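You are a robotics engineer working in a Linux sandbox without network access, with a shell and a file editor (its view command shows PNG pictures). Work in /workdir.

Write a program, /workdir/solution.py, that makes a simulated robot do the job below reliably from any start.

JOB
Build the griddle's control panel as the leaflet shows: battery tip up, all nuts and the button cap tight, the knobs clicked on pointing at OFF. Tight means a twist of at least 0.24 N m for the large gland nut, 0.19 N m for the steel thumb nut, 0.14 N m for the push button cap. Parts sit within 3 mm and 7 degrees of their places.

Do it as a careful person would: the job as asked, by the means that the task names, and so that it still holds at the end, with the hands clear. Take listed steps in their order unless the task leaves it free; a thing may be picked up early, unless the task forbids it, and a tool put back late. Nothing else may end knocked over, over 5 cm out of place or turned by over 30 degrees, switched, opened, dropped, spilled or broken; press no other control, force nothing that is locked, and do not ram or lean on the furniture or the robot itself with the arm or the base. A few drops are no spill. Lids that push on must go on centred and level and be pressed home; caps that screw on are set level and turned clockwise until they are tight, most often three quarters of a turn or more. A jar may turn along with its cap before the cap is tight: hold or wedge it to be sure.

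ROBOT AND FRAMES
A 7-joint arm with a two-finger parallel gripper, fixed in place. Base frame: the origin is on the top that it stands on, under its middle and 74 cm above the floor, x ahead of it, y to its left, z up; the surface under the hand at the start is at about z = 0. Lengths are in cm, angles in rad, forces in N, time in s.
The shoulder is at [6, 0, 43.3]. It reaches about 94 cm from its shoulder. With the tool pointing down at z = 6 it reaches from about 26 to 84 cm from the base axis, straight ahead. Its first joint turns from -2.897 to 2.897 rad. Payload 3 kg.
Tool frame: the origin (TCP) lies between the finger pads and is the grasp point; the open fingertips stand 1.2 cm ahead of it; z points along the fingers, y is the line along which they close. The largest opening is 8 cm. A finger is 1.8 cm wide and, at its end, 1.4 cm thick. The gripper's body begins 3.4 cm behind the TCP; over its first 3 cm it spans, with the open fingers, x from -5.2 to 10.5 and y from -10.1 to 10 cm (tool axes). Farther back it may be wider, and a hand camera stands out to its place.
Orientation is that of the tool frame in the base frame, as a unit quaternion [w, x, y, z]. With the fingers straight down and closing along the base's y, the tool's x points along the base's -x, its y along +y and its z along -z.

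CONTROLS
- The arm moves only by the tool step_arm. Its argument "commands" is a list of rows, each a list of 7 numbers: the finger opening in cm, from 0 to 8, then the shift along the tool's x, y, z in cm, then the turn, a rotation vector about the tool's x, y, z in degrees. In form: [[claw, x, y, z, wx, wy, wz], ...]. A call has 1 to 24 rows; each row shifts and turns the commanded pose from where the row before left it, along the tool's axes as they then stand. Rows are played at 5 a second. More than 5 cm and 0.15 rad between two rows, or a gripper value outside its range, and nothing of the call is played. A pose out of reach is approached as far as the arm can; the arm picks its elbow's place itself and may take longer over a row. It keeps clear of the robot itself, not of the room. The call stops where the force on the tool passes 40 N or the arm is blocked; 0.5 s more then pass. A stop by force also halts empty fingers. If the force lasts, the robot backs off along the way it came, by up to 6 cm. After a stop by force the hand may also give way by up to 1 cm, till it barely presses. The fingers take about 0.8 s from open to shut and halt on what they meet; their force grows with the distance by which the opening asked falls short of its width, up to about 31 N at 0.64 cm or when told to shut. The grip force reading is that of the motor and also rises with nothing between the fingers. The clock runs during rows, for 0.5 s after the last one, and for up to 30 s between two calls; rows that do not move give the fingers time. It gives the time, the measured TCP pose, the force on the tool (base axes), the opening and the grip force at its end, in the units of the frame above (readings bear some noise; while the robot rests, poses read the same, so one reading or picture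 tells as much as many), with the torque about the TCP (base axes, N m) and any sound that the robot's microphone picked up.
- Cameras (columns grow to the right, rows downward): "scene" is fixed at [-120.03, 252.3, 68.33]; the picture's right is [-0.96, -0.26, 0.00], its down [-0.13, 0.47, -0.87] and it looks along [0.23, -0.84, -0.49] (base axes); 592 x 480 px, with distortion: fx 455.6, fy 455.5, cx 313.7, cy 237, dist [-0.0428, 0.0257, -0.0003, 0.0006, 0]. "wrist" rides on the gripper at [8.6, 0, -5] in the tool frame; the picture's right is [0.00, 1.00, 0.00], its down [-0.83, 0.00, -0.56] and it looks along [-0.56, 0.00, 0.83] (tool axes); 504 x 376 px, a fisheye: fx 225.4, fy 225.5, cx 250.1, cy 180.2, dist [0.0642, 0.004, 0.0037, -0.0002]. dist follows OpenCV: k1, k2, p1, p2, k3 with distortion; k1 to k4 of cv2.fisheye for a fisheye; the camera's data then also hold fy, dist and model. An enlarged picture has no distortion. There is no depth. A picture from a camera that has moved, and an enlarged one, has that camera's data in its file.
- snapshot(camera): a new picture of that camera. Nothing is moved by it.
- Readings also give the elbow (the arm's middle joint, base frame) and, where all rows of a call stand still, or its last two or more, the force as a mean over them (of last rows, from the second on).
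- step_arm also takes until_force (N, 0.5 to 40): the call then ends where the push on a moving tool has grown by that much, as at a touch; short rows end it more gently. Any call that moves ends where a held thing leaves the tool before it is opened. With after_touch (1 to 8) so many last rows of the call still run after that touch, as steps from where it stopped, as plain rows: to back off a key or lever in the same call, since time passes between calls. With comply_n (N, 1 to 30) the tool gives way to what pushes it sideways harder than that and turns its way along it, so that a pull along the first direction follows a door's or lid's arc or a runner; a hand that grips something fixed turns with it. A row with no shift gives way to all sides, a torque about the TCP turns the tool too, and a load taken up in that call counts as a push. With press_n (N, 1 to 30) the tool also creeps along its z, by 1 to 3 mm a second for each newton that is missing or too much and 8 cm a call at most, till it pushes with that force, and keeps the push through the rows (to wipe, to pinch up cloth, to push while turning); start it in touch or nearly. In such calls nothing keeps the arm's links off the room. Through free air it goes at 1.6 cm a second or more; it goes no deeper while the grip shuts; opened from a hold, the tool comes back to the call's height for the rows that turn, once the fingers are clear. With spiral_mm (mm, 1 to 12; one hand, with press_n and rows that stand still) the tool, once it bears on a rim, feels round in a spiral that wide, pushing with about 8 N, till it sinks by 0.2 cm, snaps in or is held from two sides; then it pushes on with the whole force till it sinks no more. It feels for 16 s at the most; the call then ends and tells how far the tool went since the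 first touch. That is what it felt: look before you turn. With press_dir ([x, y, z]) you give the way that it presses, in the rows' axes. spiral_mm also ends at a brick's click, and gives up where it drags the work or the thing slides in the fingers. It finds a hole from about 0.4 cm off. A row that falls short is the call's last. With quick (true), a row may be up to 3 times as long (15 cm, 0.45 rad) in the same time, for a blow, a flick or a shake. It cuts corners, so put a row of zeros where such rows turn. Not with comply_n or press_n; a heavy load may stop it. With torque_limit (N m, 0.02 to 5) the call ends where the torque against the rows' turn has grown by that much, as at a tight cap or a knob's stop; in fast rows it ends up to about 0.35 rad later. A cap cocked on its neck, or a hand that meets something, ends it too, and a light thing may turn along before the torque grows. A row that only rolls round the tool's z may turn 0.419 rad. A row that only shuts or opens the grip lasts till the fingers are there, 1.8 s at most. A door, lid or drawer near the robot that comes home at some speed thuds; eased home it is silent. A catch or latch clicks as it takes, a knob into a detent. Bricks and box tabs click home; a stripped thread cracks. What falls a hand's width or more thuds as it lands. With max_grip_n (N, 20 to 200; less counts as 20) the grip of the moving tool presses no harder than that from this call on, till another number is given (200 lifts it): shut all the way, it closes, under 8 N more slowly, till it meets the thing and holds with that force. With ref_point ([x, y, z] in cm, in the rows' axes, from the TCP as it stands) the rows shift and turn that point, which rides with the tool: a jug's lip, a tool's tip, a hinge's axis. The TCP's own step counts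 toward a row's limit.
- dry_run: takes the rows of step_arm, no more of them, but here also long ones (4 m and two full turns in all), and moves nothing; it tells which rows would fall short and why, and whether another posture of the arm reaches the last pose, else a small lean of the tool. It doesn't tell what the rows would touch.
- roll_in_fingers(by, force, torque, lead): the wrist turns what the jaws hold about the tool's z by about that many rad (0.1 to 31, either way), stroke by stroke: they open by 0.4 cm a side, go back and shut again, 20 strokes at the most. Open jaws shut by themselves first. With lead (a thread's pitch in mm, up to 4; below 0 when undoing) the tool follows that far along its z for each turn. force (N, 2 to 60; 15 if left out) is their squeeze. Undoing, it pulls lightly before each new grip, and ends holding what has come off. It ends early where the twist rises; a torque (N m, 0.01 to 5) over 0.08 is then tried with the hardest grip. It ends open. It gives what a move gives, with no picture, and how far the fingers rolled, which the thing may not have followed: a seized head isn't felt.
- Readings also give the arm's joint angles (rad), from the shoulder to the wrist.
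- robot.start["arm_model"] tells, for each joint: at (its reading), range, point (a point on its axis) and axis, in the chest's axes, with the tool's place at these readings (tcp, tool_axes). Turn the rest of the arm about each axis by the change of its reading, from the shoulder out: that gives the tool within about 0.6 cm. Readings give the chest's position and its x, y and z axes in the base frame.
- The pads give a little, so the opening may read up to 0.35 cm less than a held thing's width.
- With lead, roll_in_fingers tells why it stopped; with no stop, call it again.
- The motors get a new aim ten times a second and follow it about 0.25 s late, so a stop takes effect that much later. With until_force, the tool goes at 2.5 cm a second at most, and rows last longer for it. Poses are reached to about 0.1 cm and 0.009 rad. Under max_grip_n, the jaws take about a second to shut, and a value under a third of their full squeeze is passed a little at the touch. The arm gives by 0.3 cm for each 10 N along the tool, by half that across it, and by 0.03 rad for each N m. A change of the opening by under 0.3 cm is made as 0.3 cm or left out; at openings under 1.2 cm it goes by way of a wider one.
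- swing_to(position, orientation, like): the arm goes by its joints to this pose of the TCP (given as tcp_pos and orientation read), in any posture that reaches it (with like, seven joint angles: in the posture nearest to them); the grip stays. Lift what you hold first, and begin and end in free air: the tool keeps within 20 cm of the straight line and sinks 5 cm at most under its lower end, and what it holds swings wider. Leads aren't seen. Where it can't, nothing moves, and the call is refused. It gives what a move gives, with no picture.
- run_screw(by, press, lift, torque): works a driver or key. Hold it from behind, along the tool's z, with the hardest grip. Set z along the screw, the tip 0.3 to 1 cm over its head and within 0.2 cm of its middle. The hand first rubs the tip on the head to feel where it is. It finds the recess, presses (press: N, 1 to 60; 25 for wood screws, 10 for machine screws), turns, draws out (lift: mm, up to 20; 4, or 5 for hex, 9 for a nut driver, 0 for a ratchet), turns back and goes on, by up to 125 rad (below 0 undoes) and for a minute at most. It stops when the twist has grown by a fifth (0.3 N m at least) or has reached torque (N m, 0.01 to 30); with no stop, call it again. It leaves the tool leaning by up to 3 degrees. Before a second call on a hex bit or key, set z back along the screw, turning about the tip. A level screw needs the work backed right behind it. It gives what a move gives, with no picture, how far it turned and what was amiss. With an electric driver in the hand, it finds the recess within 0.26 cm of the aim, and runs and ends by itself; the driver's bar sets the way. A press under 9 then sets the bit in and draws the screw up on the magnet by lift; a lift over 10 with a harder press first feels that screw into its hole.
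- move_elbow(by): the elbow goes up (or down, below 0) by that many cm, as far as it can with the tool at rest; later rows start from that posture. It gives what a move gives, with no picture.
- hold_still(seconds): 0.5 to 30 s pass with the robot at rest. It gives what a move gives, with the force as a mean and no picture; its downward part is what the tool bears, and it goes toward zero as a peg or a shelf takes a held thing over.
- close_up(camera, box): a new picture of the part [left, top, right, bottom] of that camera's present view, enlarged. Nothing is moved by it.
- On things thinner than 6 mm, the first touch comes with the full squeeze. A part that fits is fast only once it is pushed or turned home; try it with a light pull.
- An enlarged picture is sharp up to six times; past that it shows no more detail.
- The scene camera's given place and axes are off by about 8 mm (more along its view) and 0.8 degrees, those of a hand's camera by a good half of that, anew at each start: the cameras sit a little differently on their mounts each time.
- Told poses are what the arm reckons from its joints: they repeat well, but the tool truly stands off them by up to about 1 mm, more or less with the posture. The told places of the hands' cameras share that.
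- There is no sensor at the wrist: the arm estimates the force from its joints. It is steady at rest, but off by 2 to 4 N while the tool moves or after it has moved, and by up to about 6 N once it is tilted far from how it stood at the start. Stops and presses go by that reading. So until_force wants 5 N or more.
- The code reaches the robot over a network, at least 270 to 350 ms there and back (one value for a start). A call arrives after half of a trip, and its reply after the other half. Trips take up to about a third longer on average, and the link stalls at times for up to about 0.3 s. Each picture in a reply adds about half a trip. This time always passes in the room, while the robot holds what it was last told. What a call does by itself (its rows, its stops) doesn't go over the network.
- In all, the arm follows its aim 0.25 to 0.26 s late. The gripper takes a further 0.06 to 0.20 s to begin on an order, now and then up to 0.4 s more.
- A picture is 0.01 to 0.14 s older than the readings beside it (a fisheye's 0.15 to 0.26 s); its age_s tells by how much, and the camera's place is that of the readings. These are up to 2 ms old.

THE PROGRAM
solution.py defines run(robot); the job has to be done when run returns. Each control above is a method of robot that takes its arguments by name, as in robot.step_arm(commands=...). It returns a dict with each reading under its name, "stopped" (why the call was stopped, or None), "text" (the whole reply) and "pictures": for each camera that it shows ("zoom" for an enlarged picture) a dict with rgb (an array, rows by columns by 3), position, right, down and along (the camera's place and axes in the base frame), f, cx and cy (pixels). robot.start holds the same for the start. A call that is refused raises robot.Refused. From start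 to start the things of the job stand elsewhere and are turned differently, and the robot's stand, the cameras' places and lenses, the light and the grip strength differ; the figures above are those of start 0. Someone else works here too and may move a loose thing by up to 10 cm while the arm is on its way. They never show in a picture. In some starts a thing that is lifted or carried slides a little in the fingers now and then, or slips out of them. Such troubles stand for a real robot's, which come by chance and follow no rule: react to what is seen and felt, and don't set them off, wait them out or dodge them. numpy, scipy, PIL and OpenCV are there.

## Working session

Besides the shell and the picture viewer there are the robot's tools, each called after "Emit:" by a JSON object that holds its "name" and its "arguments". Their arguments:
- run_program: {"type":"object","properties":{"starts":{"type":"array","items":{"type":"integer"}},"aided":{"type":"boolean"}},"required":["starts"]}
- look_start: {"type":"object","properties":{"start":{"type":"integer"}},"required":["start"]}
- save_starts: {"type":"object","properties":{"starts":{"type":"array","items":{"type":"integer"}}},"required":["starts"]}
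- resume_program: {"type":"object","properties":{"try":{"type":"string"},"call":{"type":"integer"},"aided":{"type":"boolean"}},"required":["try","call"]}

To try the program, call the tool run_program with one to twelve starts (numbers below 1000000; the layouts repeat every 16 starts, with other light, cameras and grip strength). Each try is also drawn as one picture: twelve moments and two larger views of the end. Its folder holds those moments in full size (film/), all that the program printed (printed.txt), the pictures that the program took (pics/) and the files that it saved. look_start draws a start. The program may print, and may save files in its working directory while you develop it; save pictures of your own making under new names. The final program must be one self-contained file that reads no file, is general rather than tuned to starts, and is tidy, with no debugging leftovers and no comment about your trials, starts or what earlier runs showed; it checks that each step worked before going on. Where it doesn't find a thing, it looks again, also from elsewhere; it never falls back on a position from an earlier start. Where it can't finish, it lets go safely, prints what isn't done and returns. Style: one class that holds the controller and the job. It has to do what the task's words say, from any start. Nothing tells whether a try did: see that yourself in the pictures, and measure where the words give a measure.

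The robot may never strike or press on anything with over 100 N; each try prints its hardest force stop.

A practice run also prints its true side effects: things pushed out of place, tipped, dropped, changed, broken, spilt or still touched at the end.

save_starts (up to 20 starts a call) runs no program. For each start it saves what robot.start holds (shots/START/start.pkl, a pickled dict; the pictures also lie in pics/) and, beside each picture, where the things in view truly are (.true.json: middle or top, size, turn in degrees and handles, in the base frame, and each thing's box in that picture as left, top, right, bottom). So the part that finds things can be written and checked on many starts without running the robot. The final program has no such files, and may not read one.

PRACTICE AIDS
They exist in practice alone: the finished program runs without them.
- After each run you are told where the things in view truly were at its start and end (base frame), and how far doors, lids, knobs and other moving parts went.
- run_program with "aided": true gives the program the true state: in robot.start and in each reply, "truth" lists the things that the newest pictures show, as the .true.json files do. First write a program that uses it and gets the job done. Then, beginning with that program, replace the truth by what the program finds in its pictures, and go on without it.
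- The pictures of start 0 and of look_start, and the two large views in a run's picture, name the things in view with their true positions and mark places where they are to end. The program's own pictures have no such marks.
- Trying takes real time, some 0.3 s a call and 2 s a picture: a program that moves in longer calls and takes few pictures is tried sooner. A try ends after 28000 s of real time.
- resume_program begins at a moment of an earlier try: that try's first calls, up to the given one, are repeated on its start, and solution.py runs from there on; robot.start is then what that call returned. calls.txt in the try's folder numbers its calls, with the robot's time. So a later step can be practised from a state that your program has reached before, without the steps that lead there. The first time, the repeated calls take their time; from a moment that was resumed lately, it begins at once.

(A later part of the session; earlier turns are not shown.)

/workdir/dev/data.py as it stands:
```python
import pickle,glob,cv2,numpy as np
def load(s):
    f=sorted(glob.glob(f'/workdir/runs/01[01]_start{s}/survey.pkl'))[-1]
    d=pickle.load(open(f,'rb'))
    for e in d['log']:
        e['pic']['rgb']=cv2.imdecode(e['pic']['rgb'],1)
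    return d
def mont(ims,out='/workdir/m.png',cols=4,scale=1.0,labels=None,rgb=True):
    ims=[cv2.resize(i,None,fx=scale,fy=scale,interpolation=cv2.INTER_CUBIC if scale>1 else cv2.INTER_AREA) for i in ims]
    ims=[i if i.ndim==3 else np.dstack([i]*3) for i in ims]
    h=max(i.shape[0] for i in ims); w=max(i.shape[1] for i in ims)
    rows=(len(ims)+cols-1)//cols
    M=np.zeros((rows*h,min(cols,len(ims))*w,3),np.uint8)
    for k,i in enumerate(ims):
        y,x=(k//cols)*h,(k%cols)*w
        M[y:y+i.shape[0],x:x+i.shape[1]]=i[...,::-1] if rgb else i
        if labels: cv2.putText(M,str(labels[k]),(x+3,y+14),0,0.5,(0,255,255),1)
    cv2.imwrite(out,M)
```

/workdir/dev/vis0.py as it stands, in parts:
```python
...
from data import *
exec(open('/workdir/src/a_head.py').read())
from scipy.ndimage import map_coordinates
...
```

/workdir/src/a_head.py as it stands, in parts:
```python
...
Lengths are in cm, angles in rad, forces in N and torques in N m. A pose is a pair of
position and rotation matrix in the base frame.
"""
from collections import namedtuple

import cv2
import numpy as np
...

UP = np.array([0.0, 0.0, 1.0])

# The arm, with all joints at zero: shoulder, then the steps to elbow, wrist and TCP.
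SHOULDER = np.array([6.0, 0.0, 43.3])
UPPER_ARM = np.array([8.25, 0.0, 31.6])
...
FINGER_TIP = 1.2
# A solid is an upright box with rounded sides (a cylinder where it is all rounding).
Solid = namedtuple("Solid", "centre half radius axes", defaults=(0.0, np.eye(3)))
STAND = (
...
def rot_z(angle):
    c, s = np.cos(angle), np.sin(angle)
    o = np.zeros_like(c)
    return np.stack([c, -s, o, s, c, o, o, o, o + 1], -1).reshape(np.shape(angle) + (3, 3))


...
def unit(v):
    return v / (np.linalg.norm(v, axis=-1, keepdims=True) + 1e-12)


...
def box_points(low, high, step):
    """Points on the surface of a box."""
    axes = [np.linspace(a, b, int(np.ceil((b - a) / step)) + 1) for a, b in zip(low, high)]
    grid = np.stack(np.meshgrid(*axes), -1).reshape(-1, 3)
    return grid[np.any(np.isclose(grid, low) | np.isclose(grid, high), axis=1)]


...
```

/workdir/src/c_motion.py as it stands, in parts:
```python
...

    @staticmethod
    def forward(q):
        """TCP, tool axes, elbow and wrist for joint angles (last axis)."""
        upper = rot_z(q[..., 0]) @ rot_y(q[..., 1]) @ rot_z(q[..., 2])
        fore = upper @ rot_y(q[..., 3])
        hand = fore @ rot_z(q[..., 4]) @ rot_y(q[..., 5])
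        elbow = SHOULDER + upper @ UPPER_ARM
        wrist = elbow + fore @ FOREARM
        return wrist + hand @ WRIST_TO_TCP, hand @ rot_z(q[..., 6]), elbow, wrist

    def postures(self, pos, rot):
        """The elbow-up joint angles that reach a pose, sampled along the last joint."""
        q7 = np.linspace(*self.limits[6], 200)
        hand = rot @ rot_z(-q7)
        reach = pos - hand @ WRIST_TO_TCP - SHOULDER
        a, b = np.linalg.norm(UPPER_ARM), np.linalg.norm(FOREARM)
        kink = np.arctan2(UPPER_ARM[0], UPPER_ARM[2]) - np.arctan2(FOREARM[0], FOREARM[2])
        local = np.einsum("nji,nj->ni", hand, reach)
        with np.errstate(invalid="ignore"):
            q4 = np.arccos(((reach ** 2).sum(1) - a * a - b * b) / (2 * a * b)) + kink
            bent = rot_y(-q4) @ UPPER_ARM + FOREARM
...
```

View /workdir/m.png

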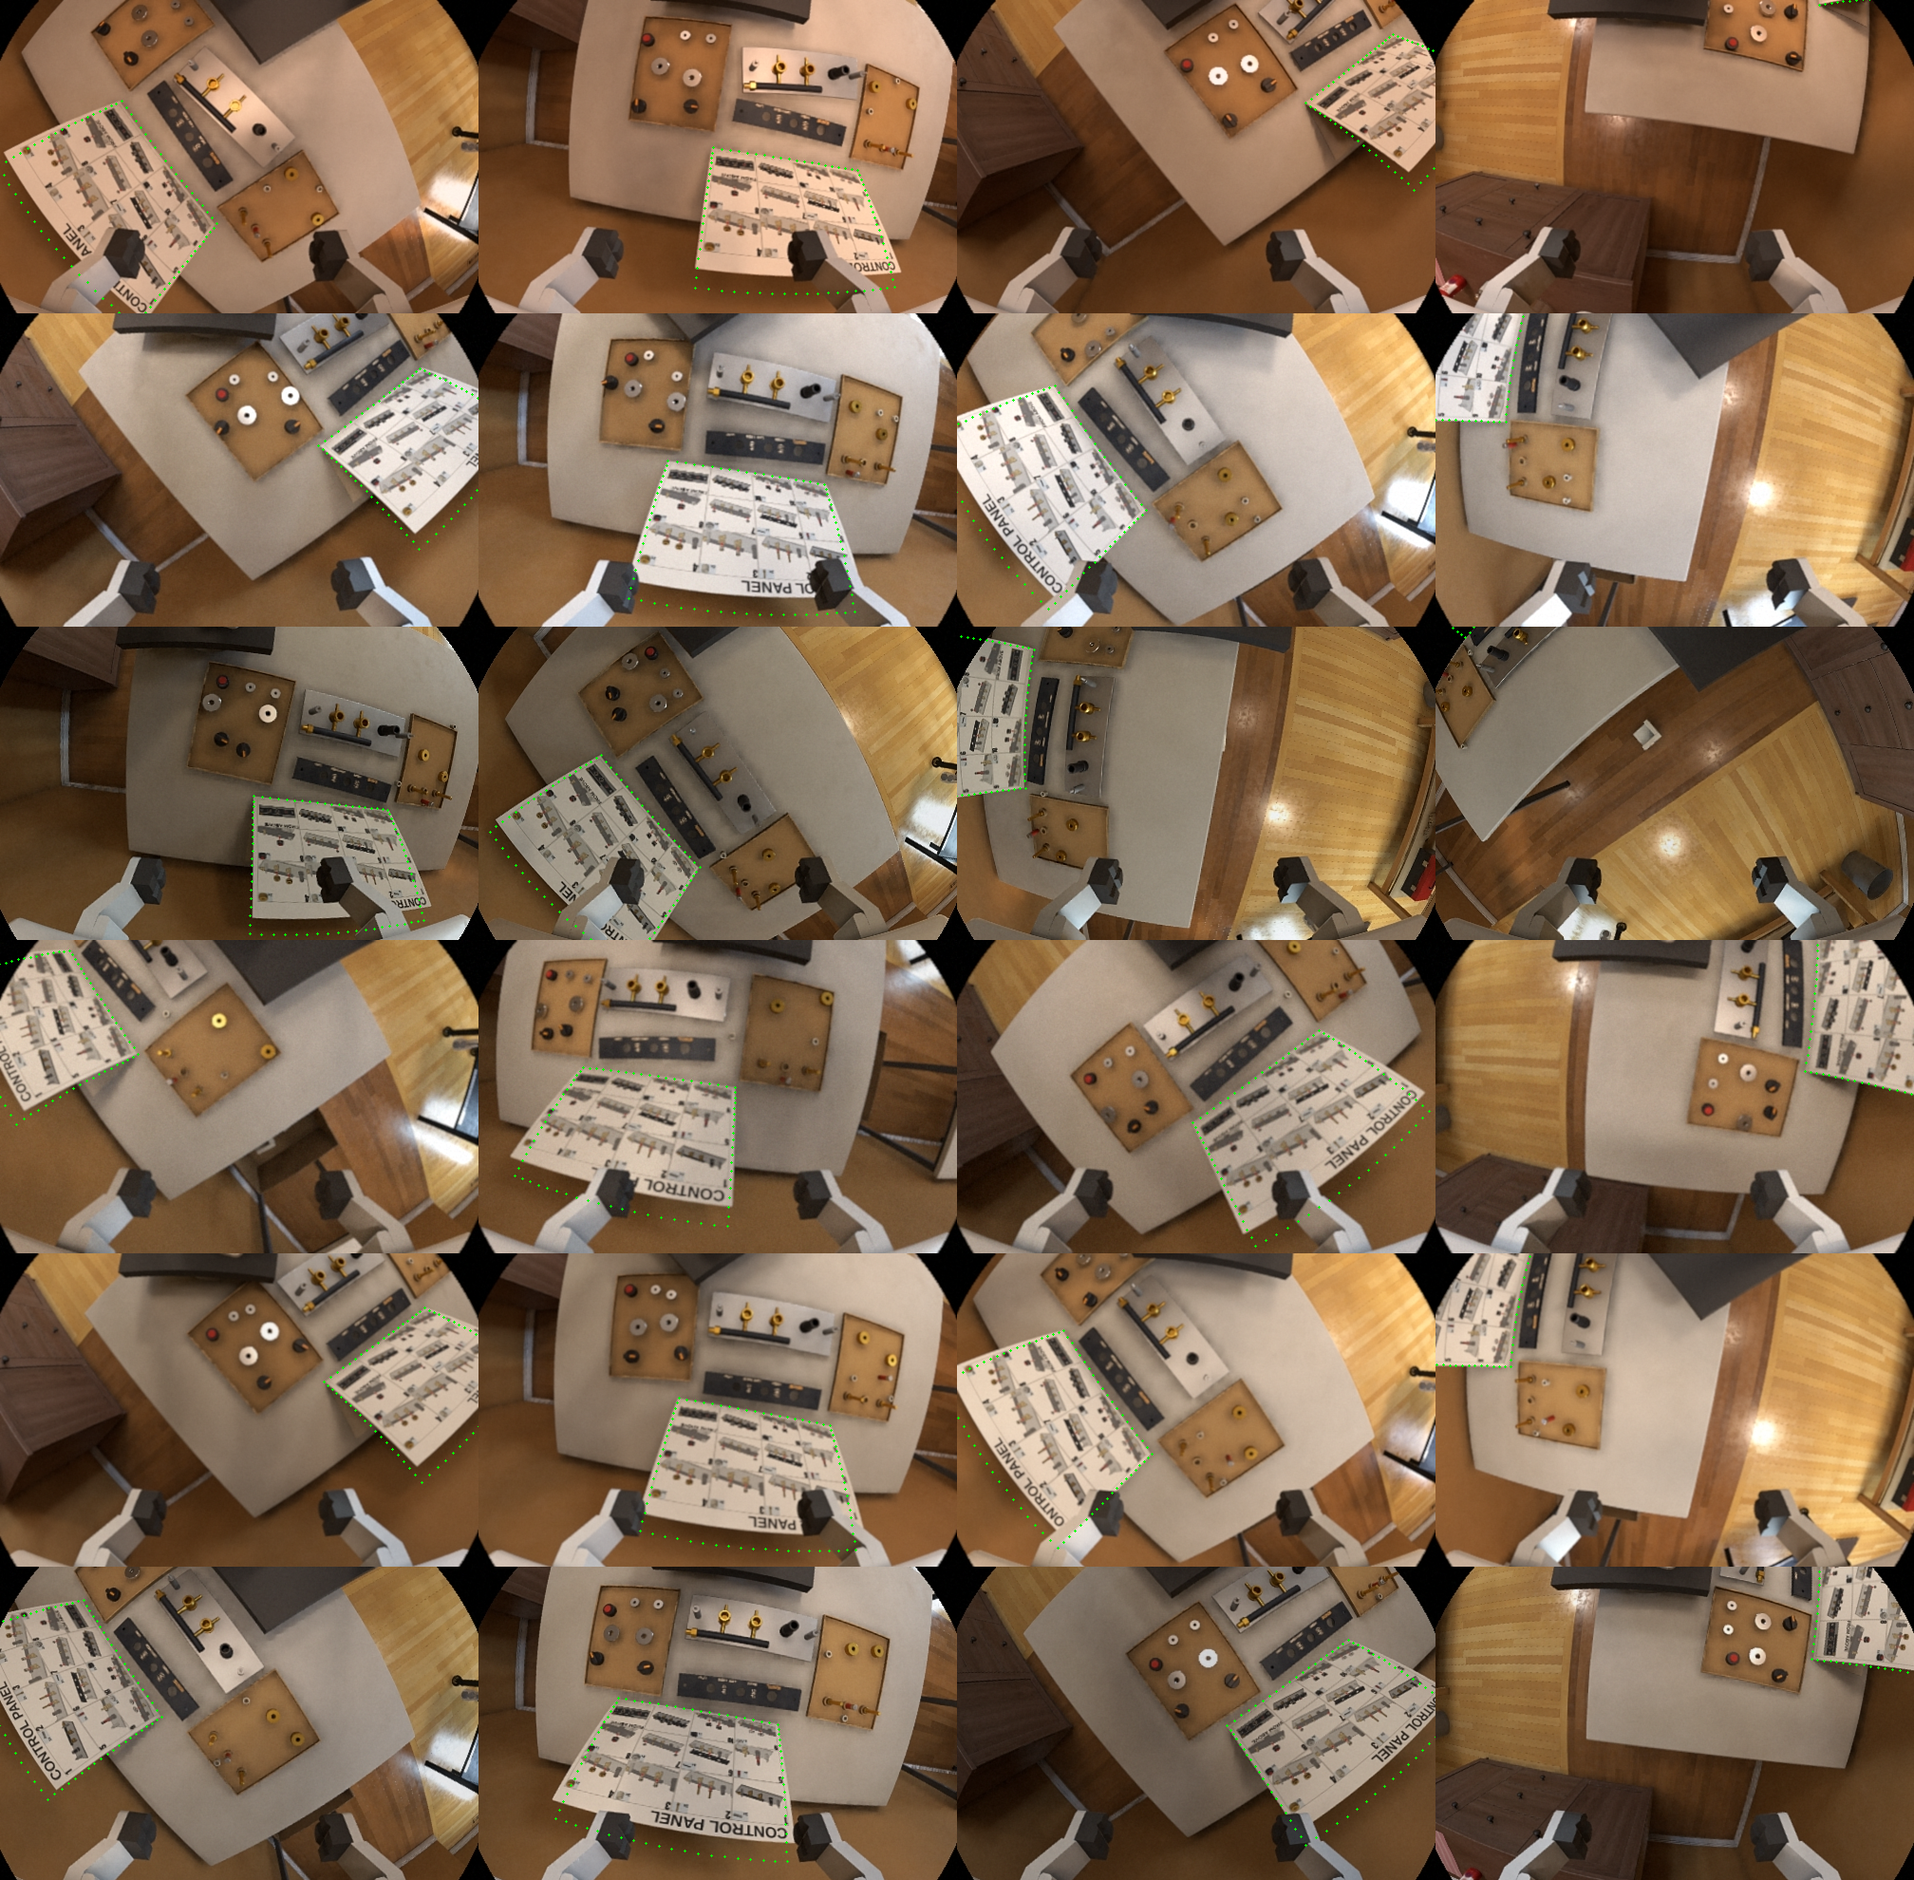

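```bash
cd /workdir; python3 - <<'EOF'
s=open('src/a_head.py').read()
s=s.replace("from collections import namedtuple\n","from collections import namedtuple\nfrom functools import lru_cache\n")
s=s.replace('UP = np.array([0.0, 0.0, 1.0])\n','UP = np.array([0.0, 0.0, 1.0])\nFLAT = np.array([1.0, 1.0, 0.0])\nLEVEL = np.eye(3)\n')
s=s.replace('defaults=(0.0, np.eye(3))','defaults=(0.0, LEVEL)')
s+='''

def grid(reach, step):
    """Offsets on a regular grid, within a reach along each axis."""
    axes = [np.arange(-int(r / step), int(r / step) + 1) * step for r in reach]
    return np.stack(np.meshgrid(*axes), -1).reshape(-1, 3)


def heading(vector):
    return np.arctan2(vector[1], vector[0])


def turned_by(rotation_vector):
    return Rotation.from_rotvec(rotation_vector).as_matrix()
'''
open('src/a_head.py','w').write(s)
EOF
cat > src/a_shapes.py <<'EOF'


# A shape is what the camera looks for: turned profiles at (x, y), and straight edges.
# A profile lists (radius, height) corners and runs round the material.
Shape = namedtuple("Shape", "turned edges", defaults=((),))


def lathe(*profile):
    return Shape(((0.0, 0.0, profile),))


def placed(shape, x, y=0.0, z=0.0):
    """The turned profiles of a shape, shifted."""
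    return tuple((a + x, b + y, tuple((r, h + z) for r, h in profile))
                 for a, b, profile in shape.turned)


def frame(x0, x1, y0, y1, z0, z1=None):
    """The edges of a rectangle that rises from z0 at y0 to z1 at y1."""
    z1 = z0 if z1 is None else z1
    corners = ((x0, y0, z0), (x1, y0, z0), (x1, y1, z1), (x0, y1, z1))
    return tuple(zip(corners, corners[1:] + corners[:1]))


SPINDLE = lathe((0, 0), (0.77, 0), (0.77, 1.92), (0.7, 2.0), (0.5, 2.0), (0.5, 7.28), (0.39, 7.4),
                (0, 7.4))
BUSH = lathe((0.53, 0), (0.78, 0), (0.78, 1.56), (0.75, 1.6), (0.56, 1.6), (0.53, 1.56))
GLAND_NUT = lathe((1.36, 0), (1.68, 0), (1.68, 1.5), (1.65, 1.74), (1.6, 1.8), (0.6, 1.8),
                  (0.54, 1.74), (0.54, 1.5), (1.36, 1.5))
BATTERY = lathe((0, 0), (0.71, 0), (0.71, 3.6), (0.71, 4.8), (0.6, 4.9), (0.27, 4.9), (0.27, 5.05),
                (0, 5.05))
THUMB_NUT = lathe((0.33, 0), (0.7, 0), (0.7, 0.6), (1.17, 0.6), (1.17, 1.45), (1.12, 1.5),
                  (0.38, 1.5), (0.33, 1.45))
CAP = lathe((1.25, 0), (1.58, 0), (1.58, 1.5), (1.56, 1.8), (1.46, 1.9), (0.9, 1.9), (0.9, 2.3),
            (0.8, 2.4), (0, 2.4), (0, 1.5), (1.25, 1.5))
BEZEL = lathe((0.56, 0), (0.95, 0), (0.95, 0.7), (2.16, 0.7), (2.16, 1.42), (2.08, 1.5),
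              (0.65, 1.5), (0.56, 1.42))
KNOB = Shape(lathe((0, 0), (1.78, 0), (1.79, 1.3), (1.75, 1.55), (1.66, 1.65), (0, 1.65)).turned,
             frame(-1.6, -0.2, -0.2, 0.2, 2.85))

VALVE = lathe((0, 1.2), (1.5, 1.2), (1.5, 1.75), (1.27, 1.8), (1.32, 3.6), (1.32, 4.48), (1.2, 4.6),
              (0.93, 4.6), (0.83, 4.5), (0.83, 1.4), (0, 1.4))
TUBE = lathe((0, 1.2), (1.5, 1.2), (1.5, 3.15), (1.2, 3.2), (1.2, 7.5), (1.1, 7.6), (0.86, 7.6),
             (0.76, 7.5), (0.76, 3.0), (0, 3.0))
POST = lathe((0, 1.2), (0.8, 1.2), (0.8, 6.35), (0.75, 6.4), (0.3, 6.4), (0.3, 7.85), (0.18, 8.0),
             (0, 8.0))
HOLDER = lathe((0.82, 0.4), (1.2, 0.4), (1.2, 1.6), (0.82, 1.6))

# Places along the manifold's x axis, which points away from the igniter.
IGNITER, VALVES, POSTS = -7.8, (0.0, 7.2), (-13.5, 13.5)
MANIFOLD = Shape(
    placed(TUBE, IGNITER) + placed(VALVE, VALVES[0]) + placed(VALVE, VALVES[1])
    + placed(POST, POSTS[0]) + placed(POST, POSTS[1]),
    frame(-15.7, 15.7, -5.4, 5.8, 1.2) + frame(-3.95, 13.1, 3.55, 5.25, 2.4))
FASCIA = Shape(
    tuple((x, 0.0, ((r, 1.4),)) for x, r in (
        (IGNITER, 1.28), (VALVES[0], 1.08), (VALVES[1], 1.08), (POSTS[0], 0.38), (POSTS[1], 0.38))),
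    frame(-15.15, 15.15, -2.8, 2.8, 1.4))
TRAY = Shape((), frame(-10.9, 10.9, -13.4, 13.4, 1.4) + frame(-10.6, 10.6, -13.1, 13.1, 1.4))
LEAFLET = Shape((), frame(-21.0, 21.0, 0.0, 15.3, 0.0, 26.5))
EOF
cat > src/d_vision.py <<'EOF'

    # ------------------------------------------------------------------ pictures

    def view_from(self, picture):
        axes = np.array([picture["right"], picture["down"], picture["along"]], float).T
        rgb = np.asarray(picture["rgb"], np.float32)
        return View(rgb, np.log(rgb + 12.0), np.array(picture["position"], float),
                    Rotation.from_matrix(axes).as_matrix(),
                    np.array([picture["f"], picture.get("fy") or picture["f"]]),
                    np.array([picture["cx"], picture["cy"]]),
                    picture["dist"] if picture.get("model") == "fisheye" else None,
                    self.pos, self.rot, self.width, {})

    def camera(self, view):
        """The pose of the camera in a view, with what calibration found out about its mount."""
        return view.pos + view.axes @ self.mount_error[:3], view.axes @ turned_by(self.mount_error[3:])

    def project(self, view, points):
        eye, axes = self.camera(view)
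        ray = (points - eye) @ axes
        if view.dist is None:
            return view.centre + view.focal * ray[..., :2] / np.maximum(ray[..., 2:], 0.01)
        radius = np.hypot(ray[..., :1], ray[..., 1:2]) + 1e-9
        angle = np.minimum(np.arctan2(radius, ray[..., 2:]), 1.4)
        bent = angle * np.polyval([*view.dist[::-1], 1.0], angle ** 2)
        return view.centre + view.focal * ray[..., :2] * bent / radius

    def in_sight(self, view, points):
        """Which points are in the picture and not behind the hand."""
        pixels = self.project(view, points)
        seen = np.all((pixels > 2) & (pixels < np.array(view.rgb.shape[1::-1]) - 3), axis=-1)
        if view.dist is not None:
            seen &= np.linalg.norm(pixels - view.centre, axis=-1) < 1.1 * view.focal[0]
        eye = (self.camera(view)[0] - view.tool_pos) @ view.tool_rot
        ray = (points - view.tool_pos) @ view.tool_rot - eye + 1e-9
        for low, high in self.hand_boxes(view.width)[:5]:
            a, b = (low - eye) / ray, (high - eye) / ray
            enter, leave = np.minimum(a, b).max(-1), np.maximum(a, b).min(-1)
            seen &= (enter > leave) | (leave < 0) | (enter > 0.97)
        return seen

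    @staticmethod
    def sample(image, pixels):
        flat = pixels.reshape(-1, 2).astype(np.float32)
        rows = np.pad(flat, ((0, 1000 - len(flat) % 1000), (0, 0))).reshape(-1, 1000, 2)
        values = cv2.remap(image, rows, None, cv2.INTER_LINEAR, borderMode=cv2.BORDER_REPLICATE)
        return values.reshape(-1, image.shape[2])[:len(flat)].reshape(*pixels.shape[:-1], -1)

    @staticmethod
    def slopes(image, blur):
        smooth = cv2.GaussianBlur(image, (0, 0), blur)
        return [cv2.Sobel(smooth, -1, *order, scale=blur / 8) for order in ((1, 0), (0, 1))]

    def edge_field(self, image, blur):
        """For each pixel, the doubled direction of the edge there, as long as it is distinct."""
        gx, gy = self.slopes(image, blur)
        xx, yy, xy = (gx * gx).sum(-1), (gy * gy).sum(-1), (gx * gy).sum(-1)
        return np.dstack([xx - yy, 2 * xy]) / (xx + yy + FAINT_EDGE ** 2)[..., None]

    # ------------------------------------------------------------------ outlines

    @staticmethod
    @lru_cache(None)
    def material(profile):
        """A map of a profile's inside, 100 pixels to the cm."""
        inside = np.zeros((1400, 300), np.uint8)
        cv2.fillPoly(inside, [np.round((np.array(profile) + (0, 1)) * 100).astype(np.int32)], 1)
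        return cv2.erode(inside, np.ones((3, 3))) > 0

    def outline(self, shape, eye, spacing):
        """Points and tangents on the edges of a shape that show from an eye in its frame."""
        points, tangents = [], []
        for x, y, profile in shape.turned:
            away, facing = np.hypot(eye[0] - x, eye[1] - y), heading(eye - (x, y, 0))
            for (r, z), (next_r, next_z) in zip(profile, profile[1:] + profile[:1]):
                if r > 0:
                    turn = np.linspace(0, 2 * np.pi, int(2 * np.pi * r / spacing) + 3, endpoint=False)
                    points.append(rot_z(turn) @ (r, 0, z) + (x, y, 0))
                    tangents.append(rot_z(turn)[:, :, 1])
                if next_z - z > 0.25 and 0 < r < away:
                    side = np.linspace((r, 0, z), (next_r, 0, next_z), int((next_z - z) / spacing) + 3)
                    for turn in facing + np.array([1, -1]) * np.arccos(r / away):
                        points.append(side[1:-1] @ rot_z(turn).T + (x, y, 0))
                        tangents.append(np.tile(UP, (len(side) - 2, 1)))
        for start, end in shape.edges:
            along = np.subtract(end, start)
            points.append(np.linspace(start, end, int(np.linalg.norm(along) / spacing) + 3)[1:-1])
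            tangents.append(np.tile(unit(along), (len(points[-1]), 1)))
        points, tangents = np.vstack(points), np.vstack(tangents)
        rays = points[:, None] + unit(eye - points)[:, None] * (0.04 * 1.14 ** np.arange(42))[:, None]
        shown = np.ones(len(points), bool)
        for x, y, profile in shape.turned:
            radius = np.minimum(np.hypot(rays[..., 0] - x, rays[..., 1] - y) * 100 + 0.5, 299)
            height = np.clip(rays[..., 2] * 100 + 100.5, 0, 1399)
            shown &= ~self.material(profile)[height.astype(int), radius.astype(int)].any(1)
        return points[shown], tangents[shown]

    def trace(self, view, shape, pos, rot, gap):
        """The outline of a thing in a view, a point every gap pixels: points and their normals."""
        eye = self.camera(view)[0]
        spacing = gap * np.linalg.norm(eye - pos) / view.focal[0]
        points, tangents = self.outline(shape, (eye - pos) @ rot, spacing)
        points, tangents = pos + points @ rot.T, tangents @ rot.T
        along = unit(self.project(view, points + 0.01 * tangents) - self.project(view, points))
        return points, along[:, ::-1] * (1, -1)

    def scores(self, view, shape, pos, rot, offsets, blur, gap=5.0):
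        """How well the picture's edges follow a thing's outline, for each offset of the thing."""
        if blur not in view.fields:
            view.fields[blur] = self.edge_field(view.log, blur)
        points, normals = self.trace(view, shape, pos, rot, gap)
        seen = self.in_sight(view, points)
        x, y = normals[seen].T
        field = self.sample(view.fields[blur], self.project(view, points[seen] + offsets[:, None]))
        agreement = field[..., 0] @ (x * x - y * y) + field[..., 1] @ (2 * x * y)
        return agreement / max(seen.sum(), 0.6 * len(seen))

    def score(self, views, shape, pos, rot):
        return max(self.scores(view, shape, pos, rot, np.zeros((1, 3)), 1.0, 2.5)[0] for view in views)

    def nearest_edges(self, view, pixels, normals, reach):
        """How far along its normal each pixel lies from an edge, and how distinct that edge is."""
        if "slopes" not in view.fields:
            view.fields["slopes"] = self.slopes(view.log, 1.0)
        steps = np.arange(-reach - 0.25, reach + 0.3, 0.25)
        places = pixels[:, None] + steps[:, None] * normals[:, None]
        gx, gy = (self.sample(slope, places) for slope in view.fields["slopes"])
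        x, y = normals[:, None, :1], normals[:, None, 1:]
        across, along = np.linalg.norm(gx * x + gy * y, axis=-1), np.linalg.norm(gy * x - gx * y, axis=-1)
        peak = across[:, 1:-1]
        is_edge = (peak >= across[:, :-2]) & (peak > across[:, 2:]) & (peak > 2 * along[:, 1:-1])
        distinct = is_edge * peak / (peak + FAINT_EDGE)
        best = (distinct * np.exp(-0.5 * (steps[1:-1] / reach) ** 2)).argmax(1)
        return steps[1:-1][best], distinct[np.arange(len(best)), best]

    def fit(self, views, shape, pos, rot, slack):
        """Draws a thing's pose onto the edges; slack tells its freedom along and about its axes."""
        change = np.zeros(6)
        for reach in (3.0, 3.0, 2.5, 2.0, 2.0):
            here, axes = pos + rot @ change[:3], rot @ turned_by(change[3:])
            normal, pull, count = np.zeros((6, 6)), np.zeros(6), 0
            for view in views:
                points, normals = self.trace(view, shape, here, axes, 3.0)
                seen = self.in_sight(view, points)
                points, normals = points[seen], normals[seen]
                pixels = self.project(view, points)
                miss, distinct = self.nearest_edges(view, pixels, normals, reach)
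                moves = [*rot.T, *(np.cross(axis, points - here) for axis in rot.T)]
                slope = np.array([((self.project(view, points + 1e-3 * move) - pixels) * normals).sum(1)
                                  for move in moves]) / 1e-3
                weight = distinct ** 2 / (1 + (2.5 * miss / reach) ** 2)
                normal, pull = normal + slope * weight @ slope.T, pull + slope @ (weight * miss)
                count += len(points)
            prior = (1 + count / 60) / (np.array(slack) + 1e-6) ** 2
            change += np.linalg.solve(normal + np.diag(prior), pull - prior * change)
        pos, rot = pos + rot @ change[:3], rot @ turned_by(change[3:])
        return Sighting(pos, rot, self.score(views, shape, pos, rot))

    def locate(self, view, shape, pos, rot, reach, slack):
        """Finds a thing within a reach of where it is expected, along its own axes."""
        pixel = np.linalg.norm(self.camera(view)[0] - pos) / view.focal[0]
        blur = float(np.clip(round(max(reach) / pixel / 25), 2, 4))
        for blur, reach in ((blur, reach), (1.0, np.minimum(reach, 2 * blur * pixel))):
            offsets = grid(reach, 1.3 * blur * pixel) @ rot.T
            pos = pos + offsets[self.scores(view, shape, pos, rot, offsets, blur).argmax()]
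        return self.fit([view], shape, pos, rot, slack)

    def hunt(self, views, shape, middle, reach, yaws, count=6, cell=0.5):
        """The best few poses for a large thing on the table, by its level edges."""
        points, tangents = self.outline(shape, np.array([0.0, 0.0, 500.0]), 1.0)
        level = np.abs(tangents[:, 2]) < 0.1
        points, tangents = points[level], tangents[level]
        margin, half = int(np.hypot(*points[:, :2].T).max() / cell) + 2, int(reach / cell)
        size = 2 * (margin + half) + 1
        plane = (grid((margin + half + 0.5, margin + half + 0.5, 0), 1) * cell + middle * FLAT)
        plane = plane.reshape(size, size, 3)
        fields = {}
        for z in np.unique(points[:, 2].round()):
            height = points[points[:, 2].round() == z, 2].mean()
            total, seen = np.zeros((size, size, 2), np.float32), np.zeros((size, size, 1), np.float32)
            for view in views:
                shown = self.in_sight(view, plane + height * UP)[..., None]
                smooth = cv2.GaussianBlur(view.log, (0, 0), 0.8)
                top_view = self.sample(smooth, self.project(view, plane + height * UP))
                total, seen = total + shown * self.edge_field(top_view, 1.0), seen + shown
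            fields[z] = np.moveaxis(total / np.maximum(seen, 1), 2, 0).copy()
        best, best_yaw = np.full((2 * half + 1,) * 2, -np.inf, np.float32), np.zeros((2 * half + 1,) * 2)
        for yaw in yaws:
            total = np.zeros_like(best)
            for point, tangent in zip(points @ rot_z(yaw).T, tangents @ rot_z(yaw).T):
                column, row = np.round(point[:2] / cell).astype(int) + margin
                field = fields[point[2].round()][:, row:row + len(best), column:column + len(best)]
                doubled = 2 * heading(tangent)
                total -= float(np.cos(doubled)) * field[0] + float(np.sin(doubled)) * field[1]
            best_yaw[total > best] = yaw
            best = np.maximum(best, total)
        found = []
        for _ in range(count):
            row, column = np.unravel_index(best.argmax(), best.shape)
            found.append(self.fit(views, shape, plane[row + margin, column + margin],
                                  rot_z(best_yaw[row, column]), (3, 3, 0, 0, 0, 0.2)))
            cv2.circle(best, (int(column), int(row)), 6, -np.inf, -1)
        return sorted(found, key=lambda sighting: -sighting.score)
EOF
cat >> src/a_shapes.py <<'EOF'

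View = namedtuple("View", "rgb log pos axes focal centre dist tool_pos tool_rot width fields")
Sighting = namedtuple("Sighting", "pos rot score")
FAINT_EDGE = 0.04
EOF
python3 - <<'EOF'
s=open('/workdir/src/c_motion.py').read()
a=s.index('    @staticmethod\n    def hand_points'); b=s.index('    @staticmethod\n    def clearance')
s=s[:a]+'''    @staticmethod
    def hand_boxes(width):
        """The pads, fingers, body and camera of the hand as boxes in tool axes."""
        h = width / 2
        return np.array([
            ((-0.9, h, -0.7), (0.9, h + 1.5, FINGER_TIP)),
            ((-0.9, -h - 1.5, -0.7), (0.9, -h, FINGER_TIP)),
            ((-1.05, h + 0.8, -3.4), (1.05, h + 2.7, -0.7)),
            ((-1.05, -h - 2.7, -3.4), (1.05, -h - 0.8, -0.7)),
            ((-2.0, -10.3, -6.5), (2.0, 10.3, -3.4)), ((-3.0, -10.3, -11.0), (3.0, 10.3, -6.5)),
            ((-5.2, -1.6, -8.1), (-3.0, 1.6, -4.5)), ((7.6, -1.2, -8.3), (10.9, 1.2, -5.0)),
            ((3.0, -0.5, -9.8), (7.6, 0.5, -7.0))])

    def hand_points(self, width, step):
        """Points on the hand and the wrist, in tool axes."""
        turn = np.arange(0, 2 * np.pi, step / 4.5)
        wrist = [rot_z(turn) @ (4.5, 0.0, z) for z in (-11.0, -15.0, -21.0, -27.0)]
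        return np.vstack([box_points(low, high, step) for low, high in self.hand_boxes(width)] + wrist)

'''+s[b:]
open('/workdir/src/c_motion.py','w').write(s)
EOF
cat > dev/off.py <<'EOF'
import sys,time; sys.path.insert(0,'/workdir/dev')
from data import *
np.set_printoptions(precision=2,suppress=True,linewidth=200)
import glob,os
_src=''.join(open('/workdir/src/'+f).read() for f in ('a_head.py','a_shapes.py'))+'\nclass Off:\n    pass\n'+''.join(open(f).read() for f in sorted(glob.glob('/workdir/src/[c-y]_*.py')))
open('/tmp/offsrc.py','w').write(_src); exec(compile(_src,'/tmp/offsrc.py','exec'))
CAL=pickle.load(open('/workdir/dev/cal1.pkl','rb'))
def mk(s,cal=True):
    a=Off(); a.mount_error=CAL[s][:6].copy() if cal else np.zeros(6); a.width=8.0; a.d=load(s)
    a.T={}
    for t in a.d['truth']: a.T.setdefault(t['name'],[]).append(t)
    return a
def vw(a,e):
    a.pos,a.rot=e['pos'],e['rot']; return a.view_from(e['pic'])
def views(a,tag): return [vw(a,e) for e in a.d['log'] if e['tag']==tag]
def overlay(a,v,items,k=1,crop=None,gamma=0.7):
    im=cv2.resize(np.clip((v.rgb/255)**gamma*255,0,255).astype(np.uint8),None,fx=k,fy=k,interpolation=cv2.INTER_CUBIC); U=None
    for sh,s in items:
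        P,_=a.trace(v,sh,s[0],s[1],6/k); ok=a.in_sight(v,P); U=(a.project(v,P)+0.5)*k-0.5
        for u,o in zip(U,ok):
            if np.abs(u).max()<5000: cv2.circle(im,tuple(np.round(u).astype(int).tolist()),1,(0,255,0) if o else (255,0,255),-1)
    if crop: u=(U.min(0)+U.max(0))/2; im=cv2.getRectSubPix(im,(crop,crop),(float(u[0]),float(u[1])))
    return im
EOF
cat > t.py <<'EOF'
from dev.off import *
ims=[]
for s in range(int(sys.argv[1]),int(sys.argv[2])):
    a=mk(s,False); W=views(a,'wide'); items=[]
    for name,sh,tn,yaws in (('man',MANIFOLD,'gas manifold',np.radians(np.arange(0,360,4))),('fas',FASCIA,'black fascia panel',np.radians(np.arange(0,360,4))),('tray',TRAY,'knob tray',np.radians(np.arange(0,180,4))),('leaf',LEAFLET,'control panel leaflet',np.radians(np.arange(0,360,3)))):
        t0=time.time(); F=a.hunt(W,sh,np.array([40,0,0.]),65,yaws); t=a.T.get(tn,[{}])[0]
        print(s,name,'%.1fs'%(time.time()-t0),t.get('centre',[0])[:2],t.get('yaw'),' | '.join('%.1f %.1f %d: %.2f'%(*f.pos[:2],np.degrees(heading(f.rot[:,0])),f.score) for f in F[:4]))
        items+=[(sh,f) for f in F[:2 if name=='tray' else 1]]
    ims+=[overlay(a,v,items) for v in W[1:3]]
mont(ims,cols=4,out=sys.argv[3])
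EOF
export OMP_NUM_THREADS=1 OPENBLAS_NUM_THREADS=1; (python3 t.py 0 7 m.png > o1.txt 2>&1 & python3 t.py 7 14 m2.png >o2.txt 2>&1; wait); cat o1.txt o2.txt
```

```text
Traceback (most recent call last):
  File "/workdir/t.py", line 6, in <module>
    t0=time.time(); F=a.hunt(W,sh,np.array([40,0,0.]),65,yaws); t=a.T.get(tn,[{}])[0]
                      ~~~~~~^^^^^^^^^^^^^^^^^^^^^^^^^^^^^^^^^^
  File "/tmp/offsrc.py", line 594, in hunt
    found.append(self.fit(views, shape, plane[row + margin, column + margin],
                 ~~~~~~~~^^^^^^^^^^^^^^^^^^^^^^^^^^^^^^^^^^^^^^^^^^^^^^^^^^^^
  File "/tmp/offsrc.py", line 541, in fit
    miss, distinct = self.nearest_edges(view, pixels, normals, reach)
                     ~~~~~~~~~~~~~~~~~~^^^^^^^^^^^^^^^^^^^^^^^^^^^^^^
  File "/tmp/offsrc.py", line 521, in nearest_edges
    gx, gy = (self.sample(slope, places) for slope in view.fields["slopes"])
    ^^^^^^
  File "/tmp/offsrc.py", line 521, in <genexpr>
    gx, gy = (self.sample(slope, places) for slope in view.fields["slopes"])
              ~~~~~~~~~~~^^^^^^^^^^^^^^^
  File "/tmp/offsrc.py", line 441, in sample
    return values.reshape(-1, image.shape[2])[:len(flat)].reshape(*pixels.shape[:-1], -1)
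           ~~~~~~~~~~~~~~~~~~~~~~~~~~~~~~~~~~~~~~~~~~~~~~~~~~~~~~^^^^^^^^^^^^^^^^^^^^^^^^
ValueError: cannot reshape array of size 0 into shape (0,27,newaxis)
Traceback (most recent call last):
  File "/workdir/t.py", line 6, in <module>
    t0=time.time(); F=a.hunt(W,sh,np.array([40,0,0.]),65,yaws); t=a.T.get(tn,[{}])[0]
                      ~~~~~~^^^^^^^^^^^^^^^^^^^^^^^^^^^^^^^^^^
  File "/tmp/offsrc.py", line 594, in hunt
    found.append(self.fit(views, shape, plane[row + margin, column + margin],
                 ~~~~~~~~^^^^^^^^^^^^^^^^^^^^^^^^^^^^^^^^^^^^^^^^^^^^^^^^^^^^
  File "/tmp/offsrc.py", line 541, in fit
    miss, distinct = self.nearest_edges(view, pixels, normals, reach)
                     ~~~~~~~~~~~~~~~~~~^^^^^^^^^^^^^^^^^^^^^^^^^^^^^^
  File "/tmp/offsrc.py", line 521, in nearest_edges
    gx, gy = (self.sample(slope, places) for slope in view.fields["slopes"])
    ^^^^^^
  File "/tmp/offsrc.py", line 521, in <genexpr>
    gx, gy = (self.sample(slope, places) for slope in view.fields["slopes"])
              ~~~~~~~~~~~^^^^^^^^^^^^^^^
  File "/tmp/offsrc.py", line 441, in sample
    return values.reshape(-1, image.shape[2])[:len(flat)].reshape(*pixels.shape[:-1], -1)
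           ~~~~~~~~~~~~~~~~~~~~~~~~~~~~~~~~~~~~~~~~~~~~~~~~~~~~~~^^^^^^^^^^^^^^^^^^^^^^^^
ValueError: cannot reshape array of size 0 into shape (0,27,newaxis)
```

```bash
cd /workdir; python3 - <<'EOF'
s=open('src/d_vision.py').read()
s=s.replace(".reshape(*pixels.shape[:-1], -1)",".reshape(*pixels.shape[:-1], depth)").replace("        return values.reshape(-1, image.shape[2])","        depth = image.shape[2]\n        return values.reshape(-1, depth)")
a=s.index('    def scores('); b=s.index('    def nearest_edges')
s=s[:a]+'''    def scores(self, views, shape, pos, rot, offsets, blur, gap=5.0):
        """How well the pictures' edges follow a thing's outline, for each offset of the thing."""
        total, share = np.zeros(len(offsets)), 0.0
        for view in views:
            if blur not in view.fields:
                view.fields[blur] = self.edge_field(view.log, blur)
            points, normals = self.trace(view, shape, pos, rot, gap)
            seen = self.in_sight(view, points)
            x, y = normals[seen].T
            field = self.sample(view.fields[blur], self.project(view, points[seen] + offsets[:, None]))
            total += (field[..., 0] @ (x * x - y * y) + field[..., 1] @ (2 * x * y)) / len(seen)
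            share += seen.mean()
        return total / max(share, 0.6)

    def score(self, views, shape, pos, rot):
        return self.scores(views, shape, pos, rot, np.zeros((1, 3)), 1.0, 2.5)[0]

'''+s[b:]
s=s.replace("self.scores(view, shape, pos, rot, offsets, blur).argmax()","self.scores([view], shape, pos, rot, offsets, blur).argmax()")
open('src/d_vision.py','w').write(s)
EOF
export OMP_NUM_THREADS=1 OPENBLAS_NUM_THREADS=1; (python3 t.py 0 7 m.png > o1.txt 2>&1 & python3 t.py 7 14 m2.png >o2.txt 2>&1; wait); cat o1.txt o2.txt
```

```text
0 man 10.2s [24.1, 14.9] -96.0 23.5 15.0 -96: 0.56 | 24.4 22.2 -96: 0.29 | 22.5 7.7 80: 0.22 | 21.5 -20.4 87: 0.19
0 fas 1.6s [37.7, 14.5] -85.0 37.2 14.4 94: 0.70 | 37.0 17.9 -86: 0.50 | 37.5 11.6 -85: 0.48 | -14.1 -32.7 -90: 0.42
0 tray 1.4s [30.0, -14.7] -90.0 29.3 44.4 89: 0.81 | 29.6 -14.4 89: 0.77 | 23.8 9.8 3: 0.50 | 27.1 7.3 91: 0.48
0 leaf 2.1s [55.4, 14.3] -89.0 45.2 14.1 -89: 0.80 | 45.2 10.2 -88: 0.41 | 45.3 8.1 -88: 0.38 | 45.1 17.7 -88: 0.37
1 man 6.7s [24.1, 25.6] -80.0 24.0 24.6 -80: 0.45 | 22.8 32.1 -81: 0.30 | 24.9 17.8 -80: 0.20 | 36.3 28.4 -91: 0.14
1 fas 1.5s [37.3, 25.0] -92.0 37.1 24.0 -92: 0.61 | 37.1 27.3 -91: 0.41 | 36.9 20.5 87: 0.40 | 37.5 31.4 88: 0.35
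1 tray 1.4s [29.5, -5.0] -90.0 29.6 53.2 89: 0.78 | 29.0 -5.8 88: 0.76 | 1.2 -23.7 90: 0.50 | 32.5 53.8 93: 0.45
1 leaf 2.1s [56.4, 27.0] -89.0 46.7 25.9 -89: 0.58 | 67.5 -23.1 89: 0.43 | 67.4 -17.8 89: 0.38 | 67.5 -14.1 88: 0.35
2 man 7.0s [37.7, 4.9] -154.0 37.4 5.2 -155: 0.53 | 44.1 8.0 -157: 0.29 | 30.9 2.1 24: 0.26 | 17.7 -26.7 144: 0.20
2 fas 1.5s [50.6, -5.5] -132.0 50.3 -5.3 -132: 0.75 | 47.8 -8.0 47: 0.49 | 52.6 -2.7 -132: 0.48 | -1.7 -11.0 0: 0.41
2 tray 1.4s [0] None 21.2 -20.9 44: 0.74 | 63.1 22.1 44: 0.71 | 93.0 13.9 135: 0.46 | 56.2 54.2 45: 0.45
2 leaf 2.1s [0] None 51.9 -14.6 -135: 0.55 | 50.2 -16.5 -136: 0.37 | 42.7 -53.0 45: 0.31 | 45.3 -21.0 -136: 0.30
3 man 6.6s [30.9, -2.3] -139.0 30.5 -1.5 -139: 0.41 | 35.9 3.1 -138: 0.23 | 25.7 -6.1 -137: 0.19 | 9.8 -29.9 144: 0.18
3 fas 1.5s [42.5, -13.7] -140.0 42.1 -12.9 -140: 0.59 | 44.3 -11.2 39: 0.47 | 39.4 -15.1 39: 0.40 | -7.6 -11.4 2: 0.36
3 tray 1.3s [0] None 55.3 14.5 44: 0.81 | 14.1 -27.2 45: 0.74 | 65.8 64.1 134: 0.47 | 48.7 46.7 44: 0.42
3 leaf 2.0s [0] None 44.7 -19.7 -132: 0.56 | 46.4 -17.8 -133: 0.36 | 42.2 -22.2 -133: 0.34 | 34.6 -59.9 44: 0.31
4 man 6.5s [30.3, -2.3] -138.0 30.0 -2.0 -138: 0.60 | 24.9 -6.6 -138: 0.28 | 35.6 3.0 -137: 0.28 | 19.9 -11.6 43: 0.23
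4 fas 1.4s [42.2, -15.5] -135.0 42.1 -15.3 -135: 0.82 | 39.2 -18.2 -135: 0.51 | 45.0 -12.4 44: 0.51 | 37.0 -20.3 -135: 0.47
4 tray 1.3s [0] None 13.9 -27.7 44: 0.80 | 55.9 14.5 44: 0.79 | 30.0 -12.7 44: 0.49 | 15.9 -29.8 44: 0.48
4 leaf 1.9s [0] None 41.4 -24.2 -136: 0.77 | 40.0 -25.6 -136: 0.46 | 33.5 -31.8 -136: 0.44 | 44.2 -21.7 -136: 0.40
5 man 7.0s [32.4, -2.3] -137.0 32.3 -1.9 -136: 0.50 | 37.7 3.1 -137: 0.24 | 43.0 -11.8 -126: 0.18 | 2.5 -25.9 38: 0.17
5 fas 1.4s [43.3, -12.5] -132.0 43.4 -12.4 -131: 0.66 | 45.4 -10.2 -131: 0.45 | 40.5 -15.7 -131: 0.44 | 40.6 -7.1 -132: 0.43
5 tray 1.3s [0] None 57.7 14.1 44: 0.65 | 14.4 -28.9 43: 0.61 | 56.0 15.9 45: 0.42 | 21.7 -58.8 135: 0.41
5 leaf 2.0s [52.7, -26.3] -136.0 47.5 -19.8 -137: 0.60 | 44.7 -22.3 -137: 0.40 | 49.4 -18.1 -137: 0.39 | 42.3 -24.3 -137: 0.37
6 man 6.4s [40.5, -23.7] 179.0 40.1 -23.3 179: 0.51 | 32.9 -23.0 -3: 0.26 | 25.9 -22.9 0: 0.20 | 39.9 -37.5 172: 0.17
6 fas 1.4s [40.1, -39.2] 174.0 39.7 -38.7 174: 0.75 | 42.8 -39.0 -5: 0.52 | 36.0 -38.3 -5: 0.52 | 41.1 -32.8 -5: 0.46
6 tray 1.2s [10.1, -28.3] 174.0 69.3 -29.1 0: 0.78 | 10.0 -28.0 174: 0.78 | -5.4 -55.3 90: 0.48 | 86.3 58.5 128: 0.47
6 leaf 1.9s [36.6, -55.7] -179.0 -19.8 -46.9 -89: 0.75 | -19.7 -50.7 -88: 0.72 | -19.7 -40.4 -89: 0.61 | 35.0 -45.6 -178: 0.52
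7 man 7.2s [26.0, -6.6] -134.0 25.7 -6.2 -134: 0.56 | 30.7 -1.0 -134: 0.29 | 20.9 -11.1 -135: 0.24 | 35.7 4.3 -131: 0.21
7 fas 1.5s [36.8, -18.5] -133.0 36.7 -18.3 -132: 0.68 | 38.8 -16.0 46: 0.52 | 34.1 -21.1 47: 0.50 | 31.6 -14.7 -135: 0.38
7 tray 1.8s [0] None 52.4 10.9 44: 0.81 | 10.2 -31.2 44: 0.76 | -15.5 -61.5 44: 0.54 | 53.3 8.7 44: 0.49
7 leaf 2.2s [0] None 40.9 -24.5 -135: 0.88 | 42.9 -22.6 -135: 0.47 | -13.7 -49.7 -44: 0.47 | 38.1 -27.2 -135: 0.46
8 man 6.8s [25.4, 14.5] -94.0 24.6 14.2 -93: 0.57 | 25.2 21.6 -94: 0.30 | 24.1 7.3 -93: 0.22 | 37.4 14.1 84: 0.20
8 fas 1.5s [38.4, 13.6] -96.0 37.8 13.4 -95: 0.78 | 38.1 17.0 84: 0.50 | 37.4 9.5 84: 0.46 | 43.2 11.4 -95: 0.45
8 tray 1.3s [29.5, -15.0] -90.0 29.0 -15.0 90: 0.77 | 29.3 46.3 87: 0.76 | 31.3 45.2 87: 0.65 | 27.3 7.0 90: 0.51
8 leaf 2.1s [55.5, 15.0] -90.0 45.4 14.7 -90: 0.61 | 45.4 17.0 -90: 0.39 | 45.4 9.7 -90: 0.37 | 45.4 6.6 -90: 0.34
9 man 7.0s [38.5, 6.0] -135.0 38.1 6.4 -135: 0.52 | 43.5 11.6 -135: 0.27 | 33.1 1.3 43: 0.25 | 23.1 -29.8 135: 0.16
9 fas 1.5s [49.5, -5.2] -136.0 49.2 -5.0 -136: 0.69 | 51.2 -3.3 -136: 0.48 | 46.2 -8.0 44: 0.48 | -3.1 -11.5 -168: 0.32
9 tray 1.3s [0] None 62.9 21.4 44: 0.78 | 21.7 -21.4 44: 0.64 | 55.8 53.1 44: 0.45 | 60.3 23.9 44: 0.42
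9 leaf 2.1s [0] None 53.5 -11.2 -136: 0.80 | 51.2 -13.3 -136: 0.36 | 43.3 -51.8 43: 0.36 | 39.4 -55.7 45: 0.33
10 man 7.7s [24.7, -10.1] -90.0 24.2 -9.9 -90: 0.63 | 24.2 -2.4 -89: 0.31 | 24.1 -17.1 -90: 0.28 | 20.0 -44.4 86: 0.23
10 fas 1.5s [38.9, -10.4] -84.0 38.4 -10.3 -84: 0.80 | 38.1 -7.6 -84: 0.53 | 38.8 -14.2 95: 0.51 | 37.8 -4.4 95: 0.49
10 tray 1.3s [0] None 28.8 -38.6 88: 0.85 | 29.7 22.0 91: 0.79 | 32.2 22.3 92: 0.46 | 1.8 38.5 89: 0.40
10 leaf 2.0s [55.5, -10.0] -90.0 45.5 -10.0 -90: 0.74 | 36.7 49.8 0: 0.53 | 40.5 49.8 0: 0.50 | 44.1 49.8 0: 0.48
11 man 6.5s [25.2, 19.0] -90.0 24.8 19.1 -89: 0.62 | 24.7 26.6 -89: 0.33 | 25.0 12.0 91: 0.25 | 35.9 20.0 88: 0.21
11 fas 1.4s [36.9, 19.5] -88.0 36.7 19.5 91: 0.76 | 36.6 22.9 -88: 0.55 | 36.8 16.0 91: 0.52 | 43.0 16.2 87: 0.41
11 tray 1.3s [29.5, -10.0] -90.0 29.4 49.0 89: 0.82 | 29.3 -9.9 89: 0.81 | 31.1 50.0 89: 0.66 | -0.5 -25.8 0: 0.55
11 leaf 2.0s [56.1, 19.6] -92.0 46.5 19.9 -92: 0.76 | 46.2 16.7 -91: 0.46 | 67.5 -19.2 89: 0.37 | 46.1 11.5 -91: 0.37
12 man 6.5s [31.2, -2.3] -134.0 31.0 -1.8 -133: 0.53 | 36.0 3.7 -134: 0.26 | 26.3 -6.8 -132: 0.23 | 3.8 -25.5 48: 0.19
12 fas 1.5s [43.4, -14.2] -135.0 43.2 -13.6 -134: 0.65 | 45.4 -11.6 -135: 0.52 | 37.2 -10.3 -133: 0.34 | 40.4 -6.8 45: 0.31
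12 tray 1.3s [13.1, -26.4] -133.0 55.9 14.7 46: 0.78 | 13.7 -26.1 47: 0.74 | 48.7 47.0 44: 0.40 | 58.3 12.7 47: 0.38
12 leaf 2.0s [53.8, -25.5] -137.0 47.1 -18.0 -136: 0.82 | 43.2 -21.7 -136: 0.44 | 39.0 -25.7 -136: 0.42 | 49.1 -16.1 -136: 0.39
13 man 6.3s [23.5, 11.6] -90.0 23.2 11.7 -90: 0.62 | 23.3 18.7 -90: 0.33 | 23.2 4.7 -89: 0.26 | 22.9 -2.6 87: 0.21
13 fas 1.4s [39.8, 10.9] -88.0 39.9 10.9 -88: 0.81 | 39.8 14.2 -88: 0.56 | 40.0 7.0 -88: 0.50 | 39.7 17.9 -88: 0.42
13 tray 1.3s [29.9, -18.7] -92.0 29.8 -18.9 88: 0.78 | 29.6 40.3 90: 0.75 | 26.1 6.2 3: 0.45 | 2.9 -22.5 88: 0.41
13 leaf 1.9s [55.7, 0.6] -91.0 46.3 0.6 -91: 0.72 | 28.7 -50.2 0: 0.50 | 31.7 -50.1 0: 0.45 | 46.3 -2.9 -90: 0.37
```

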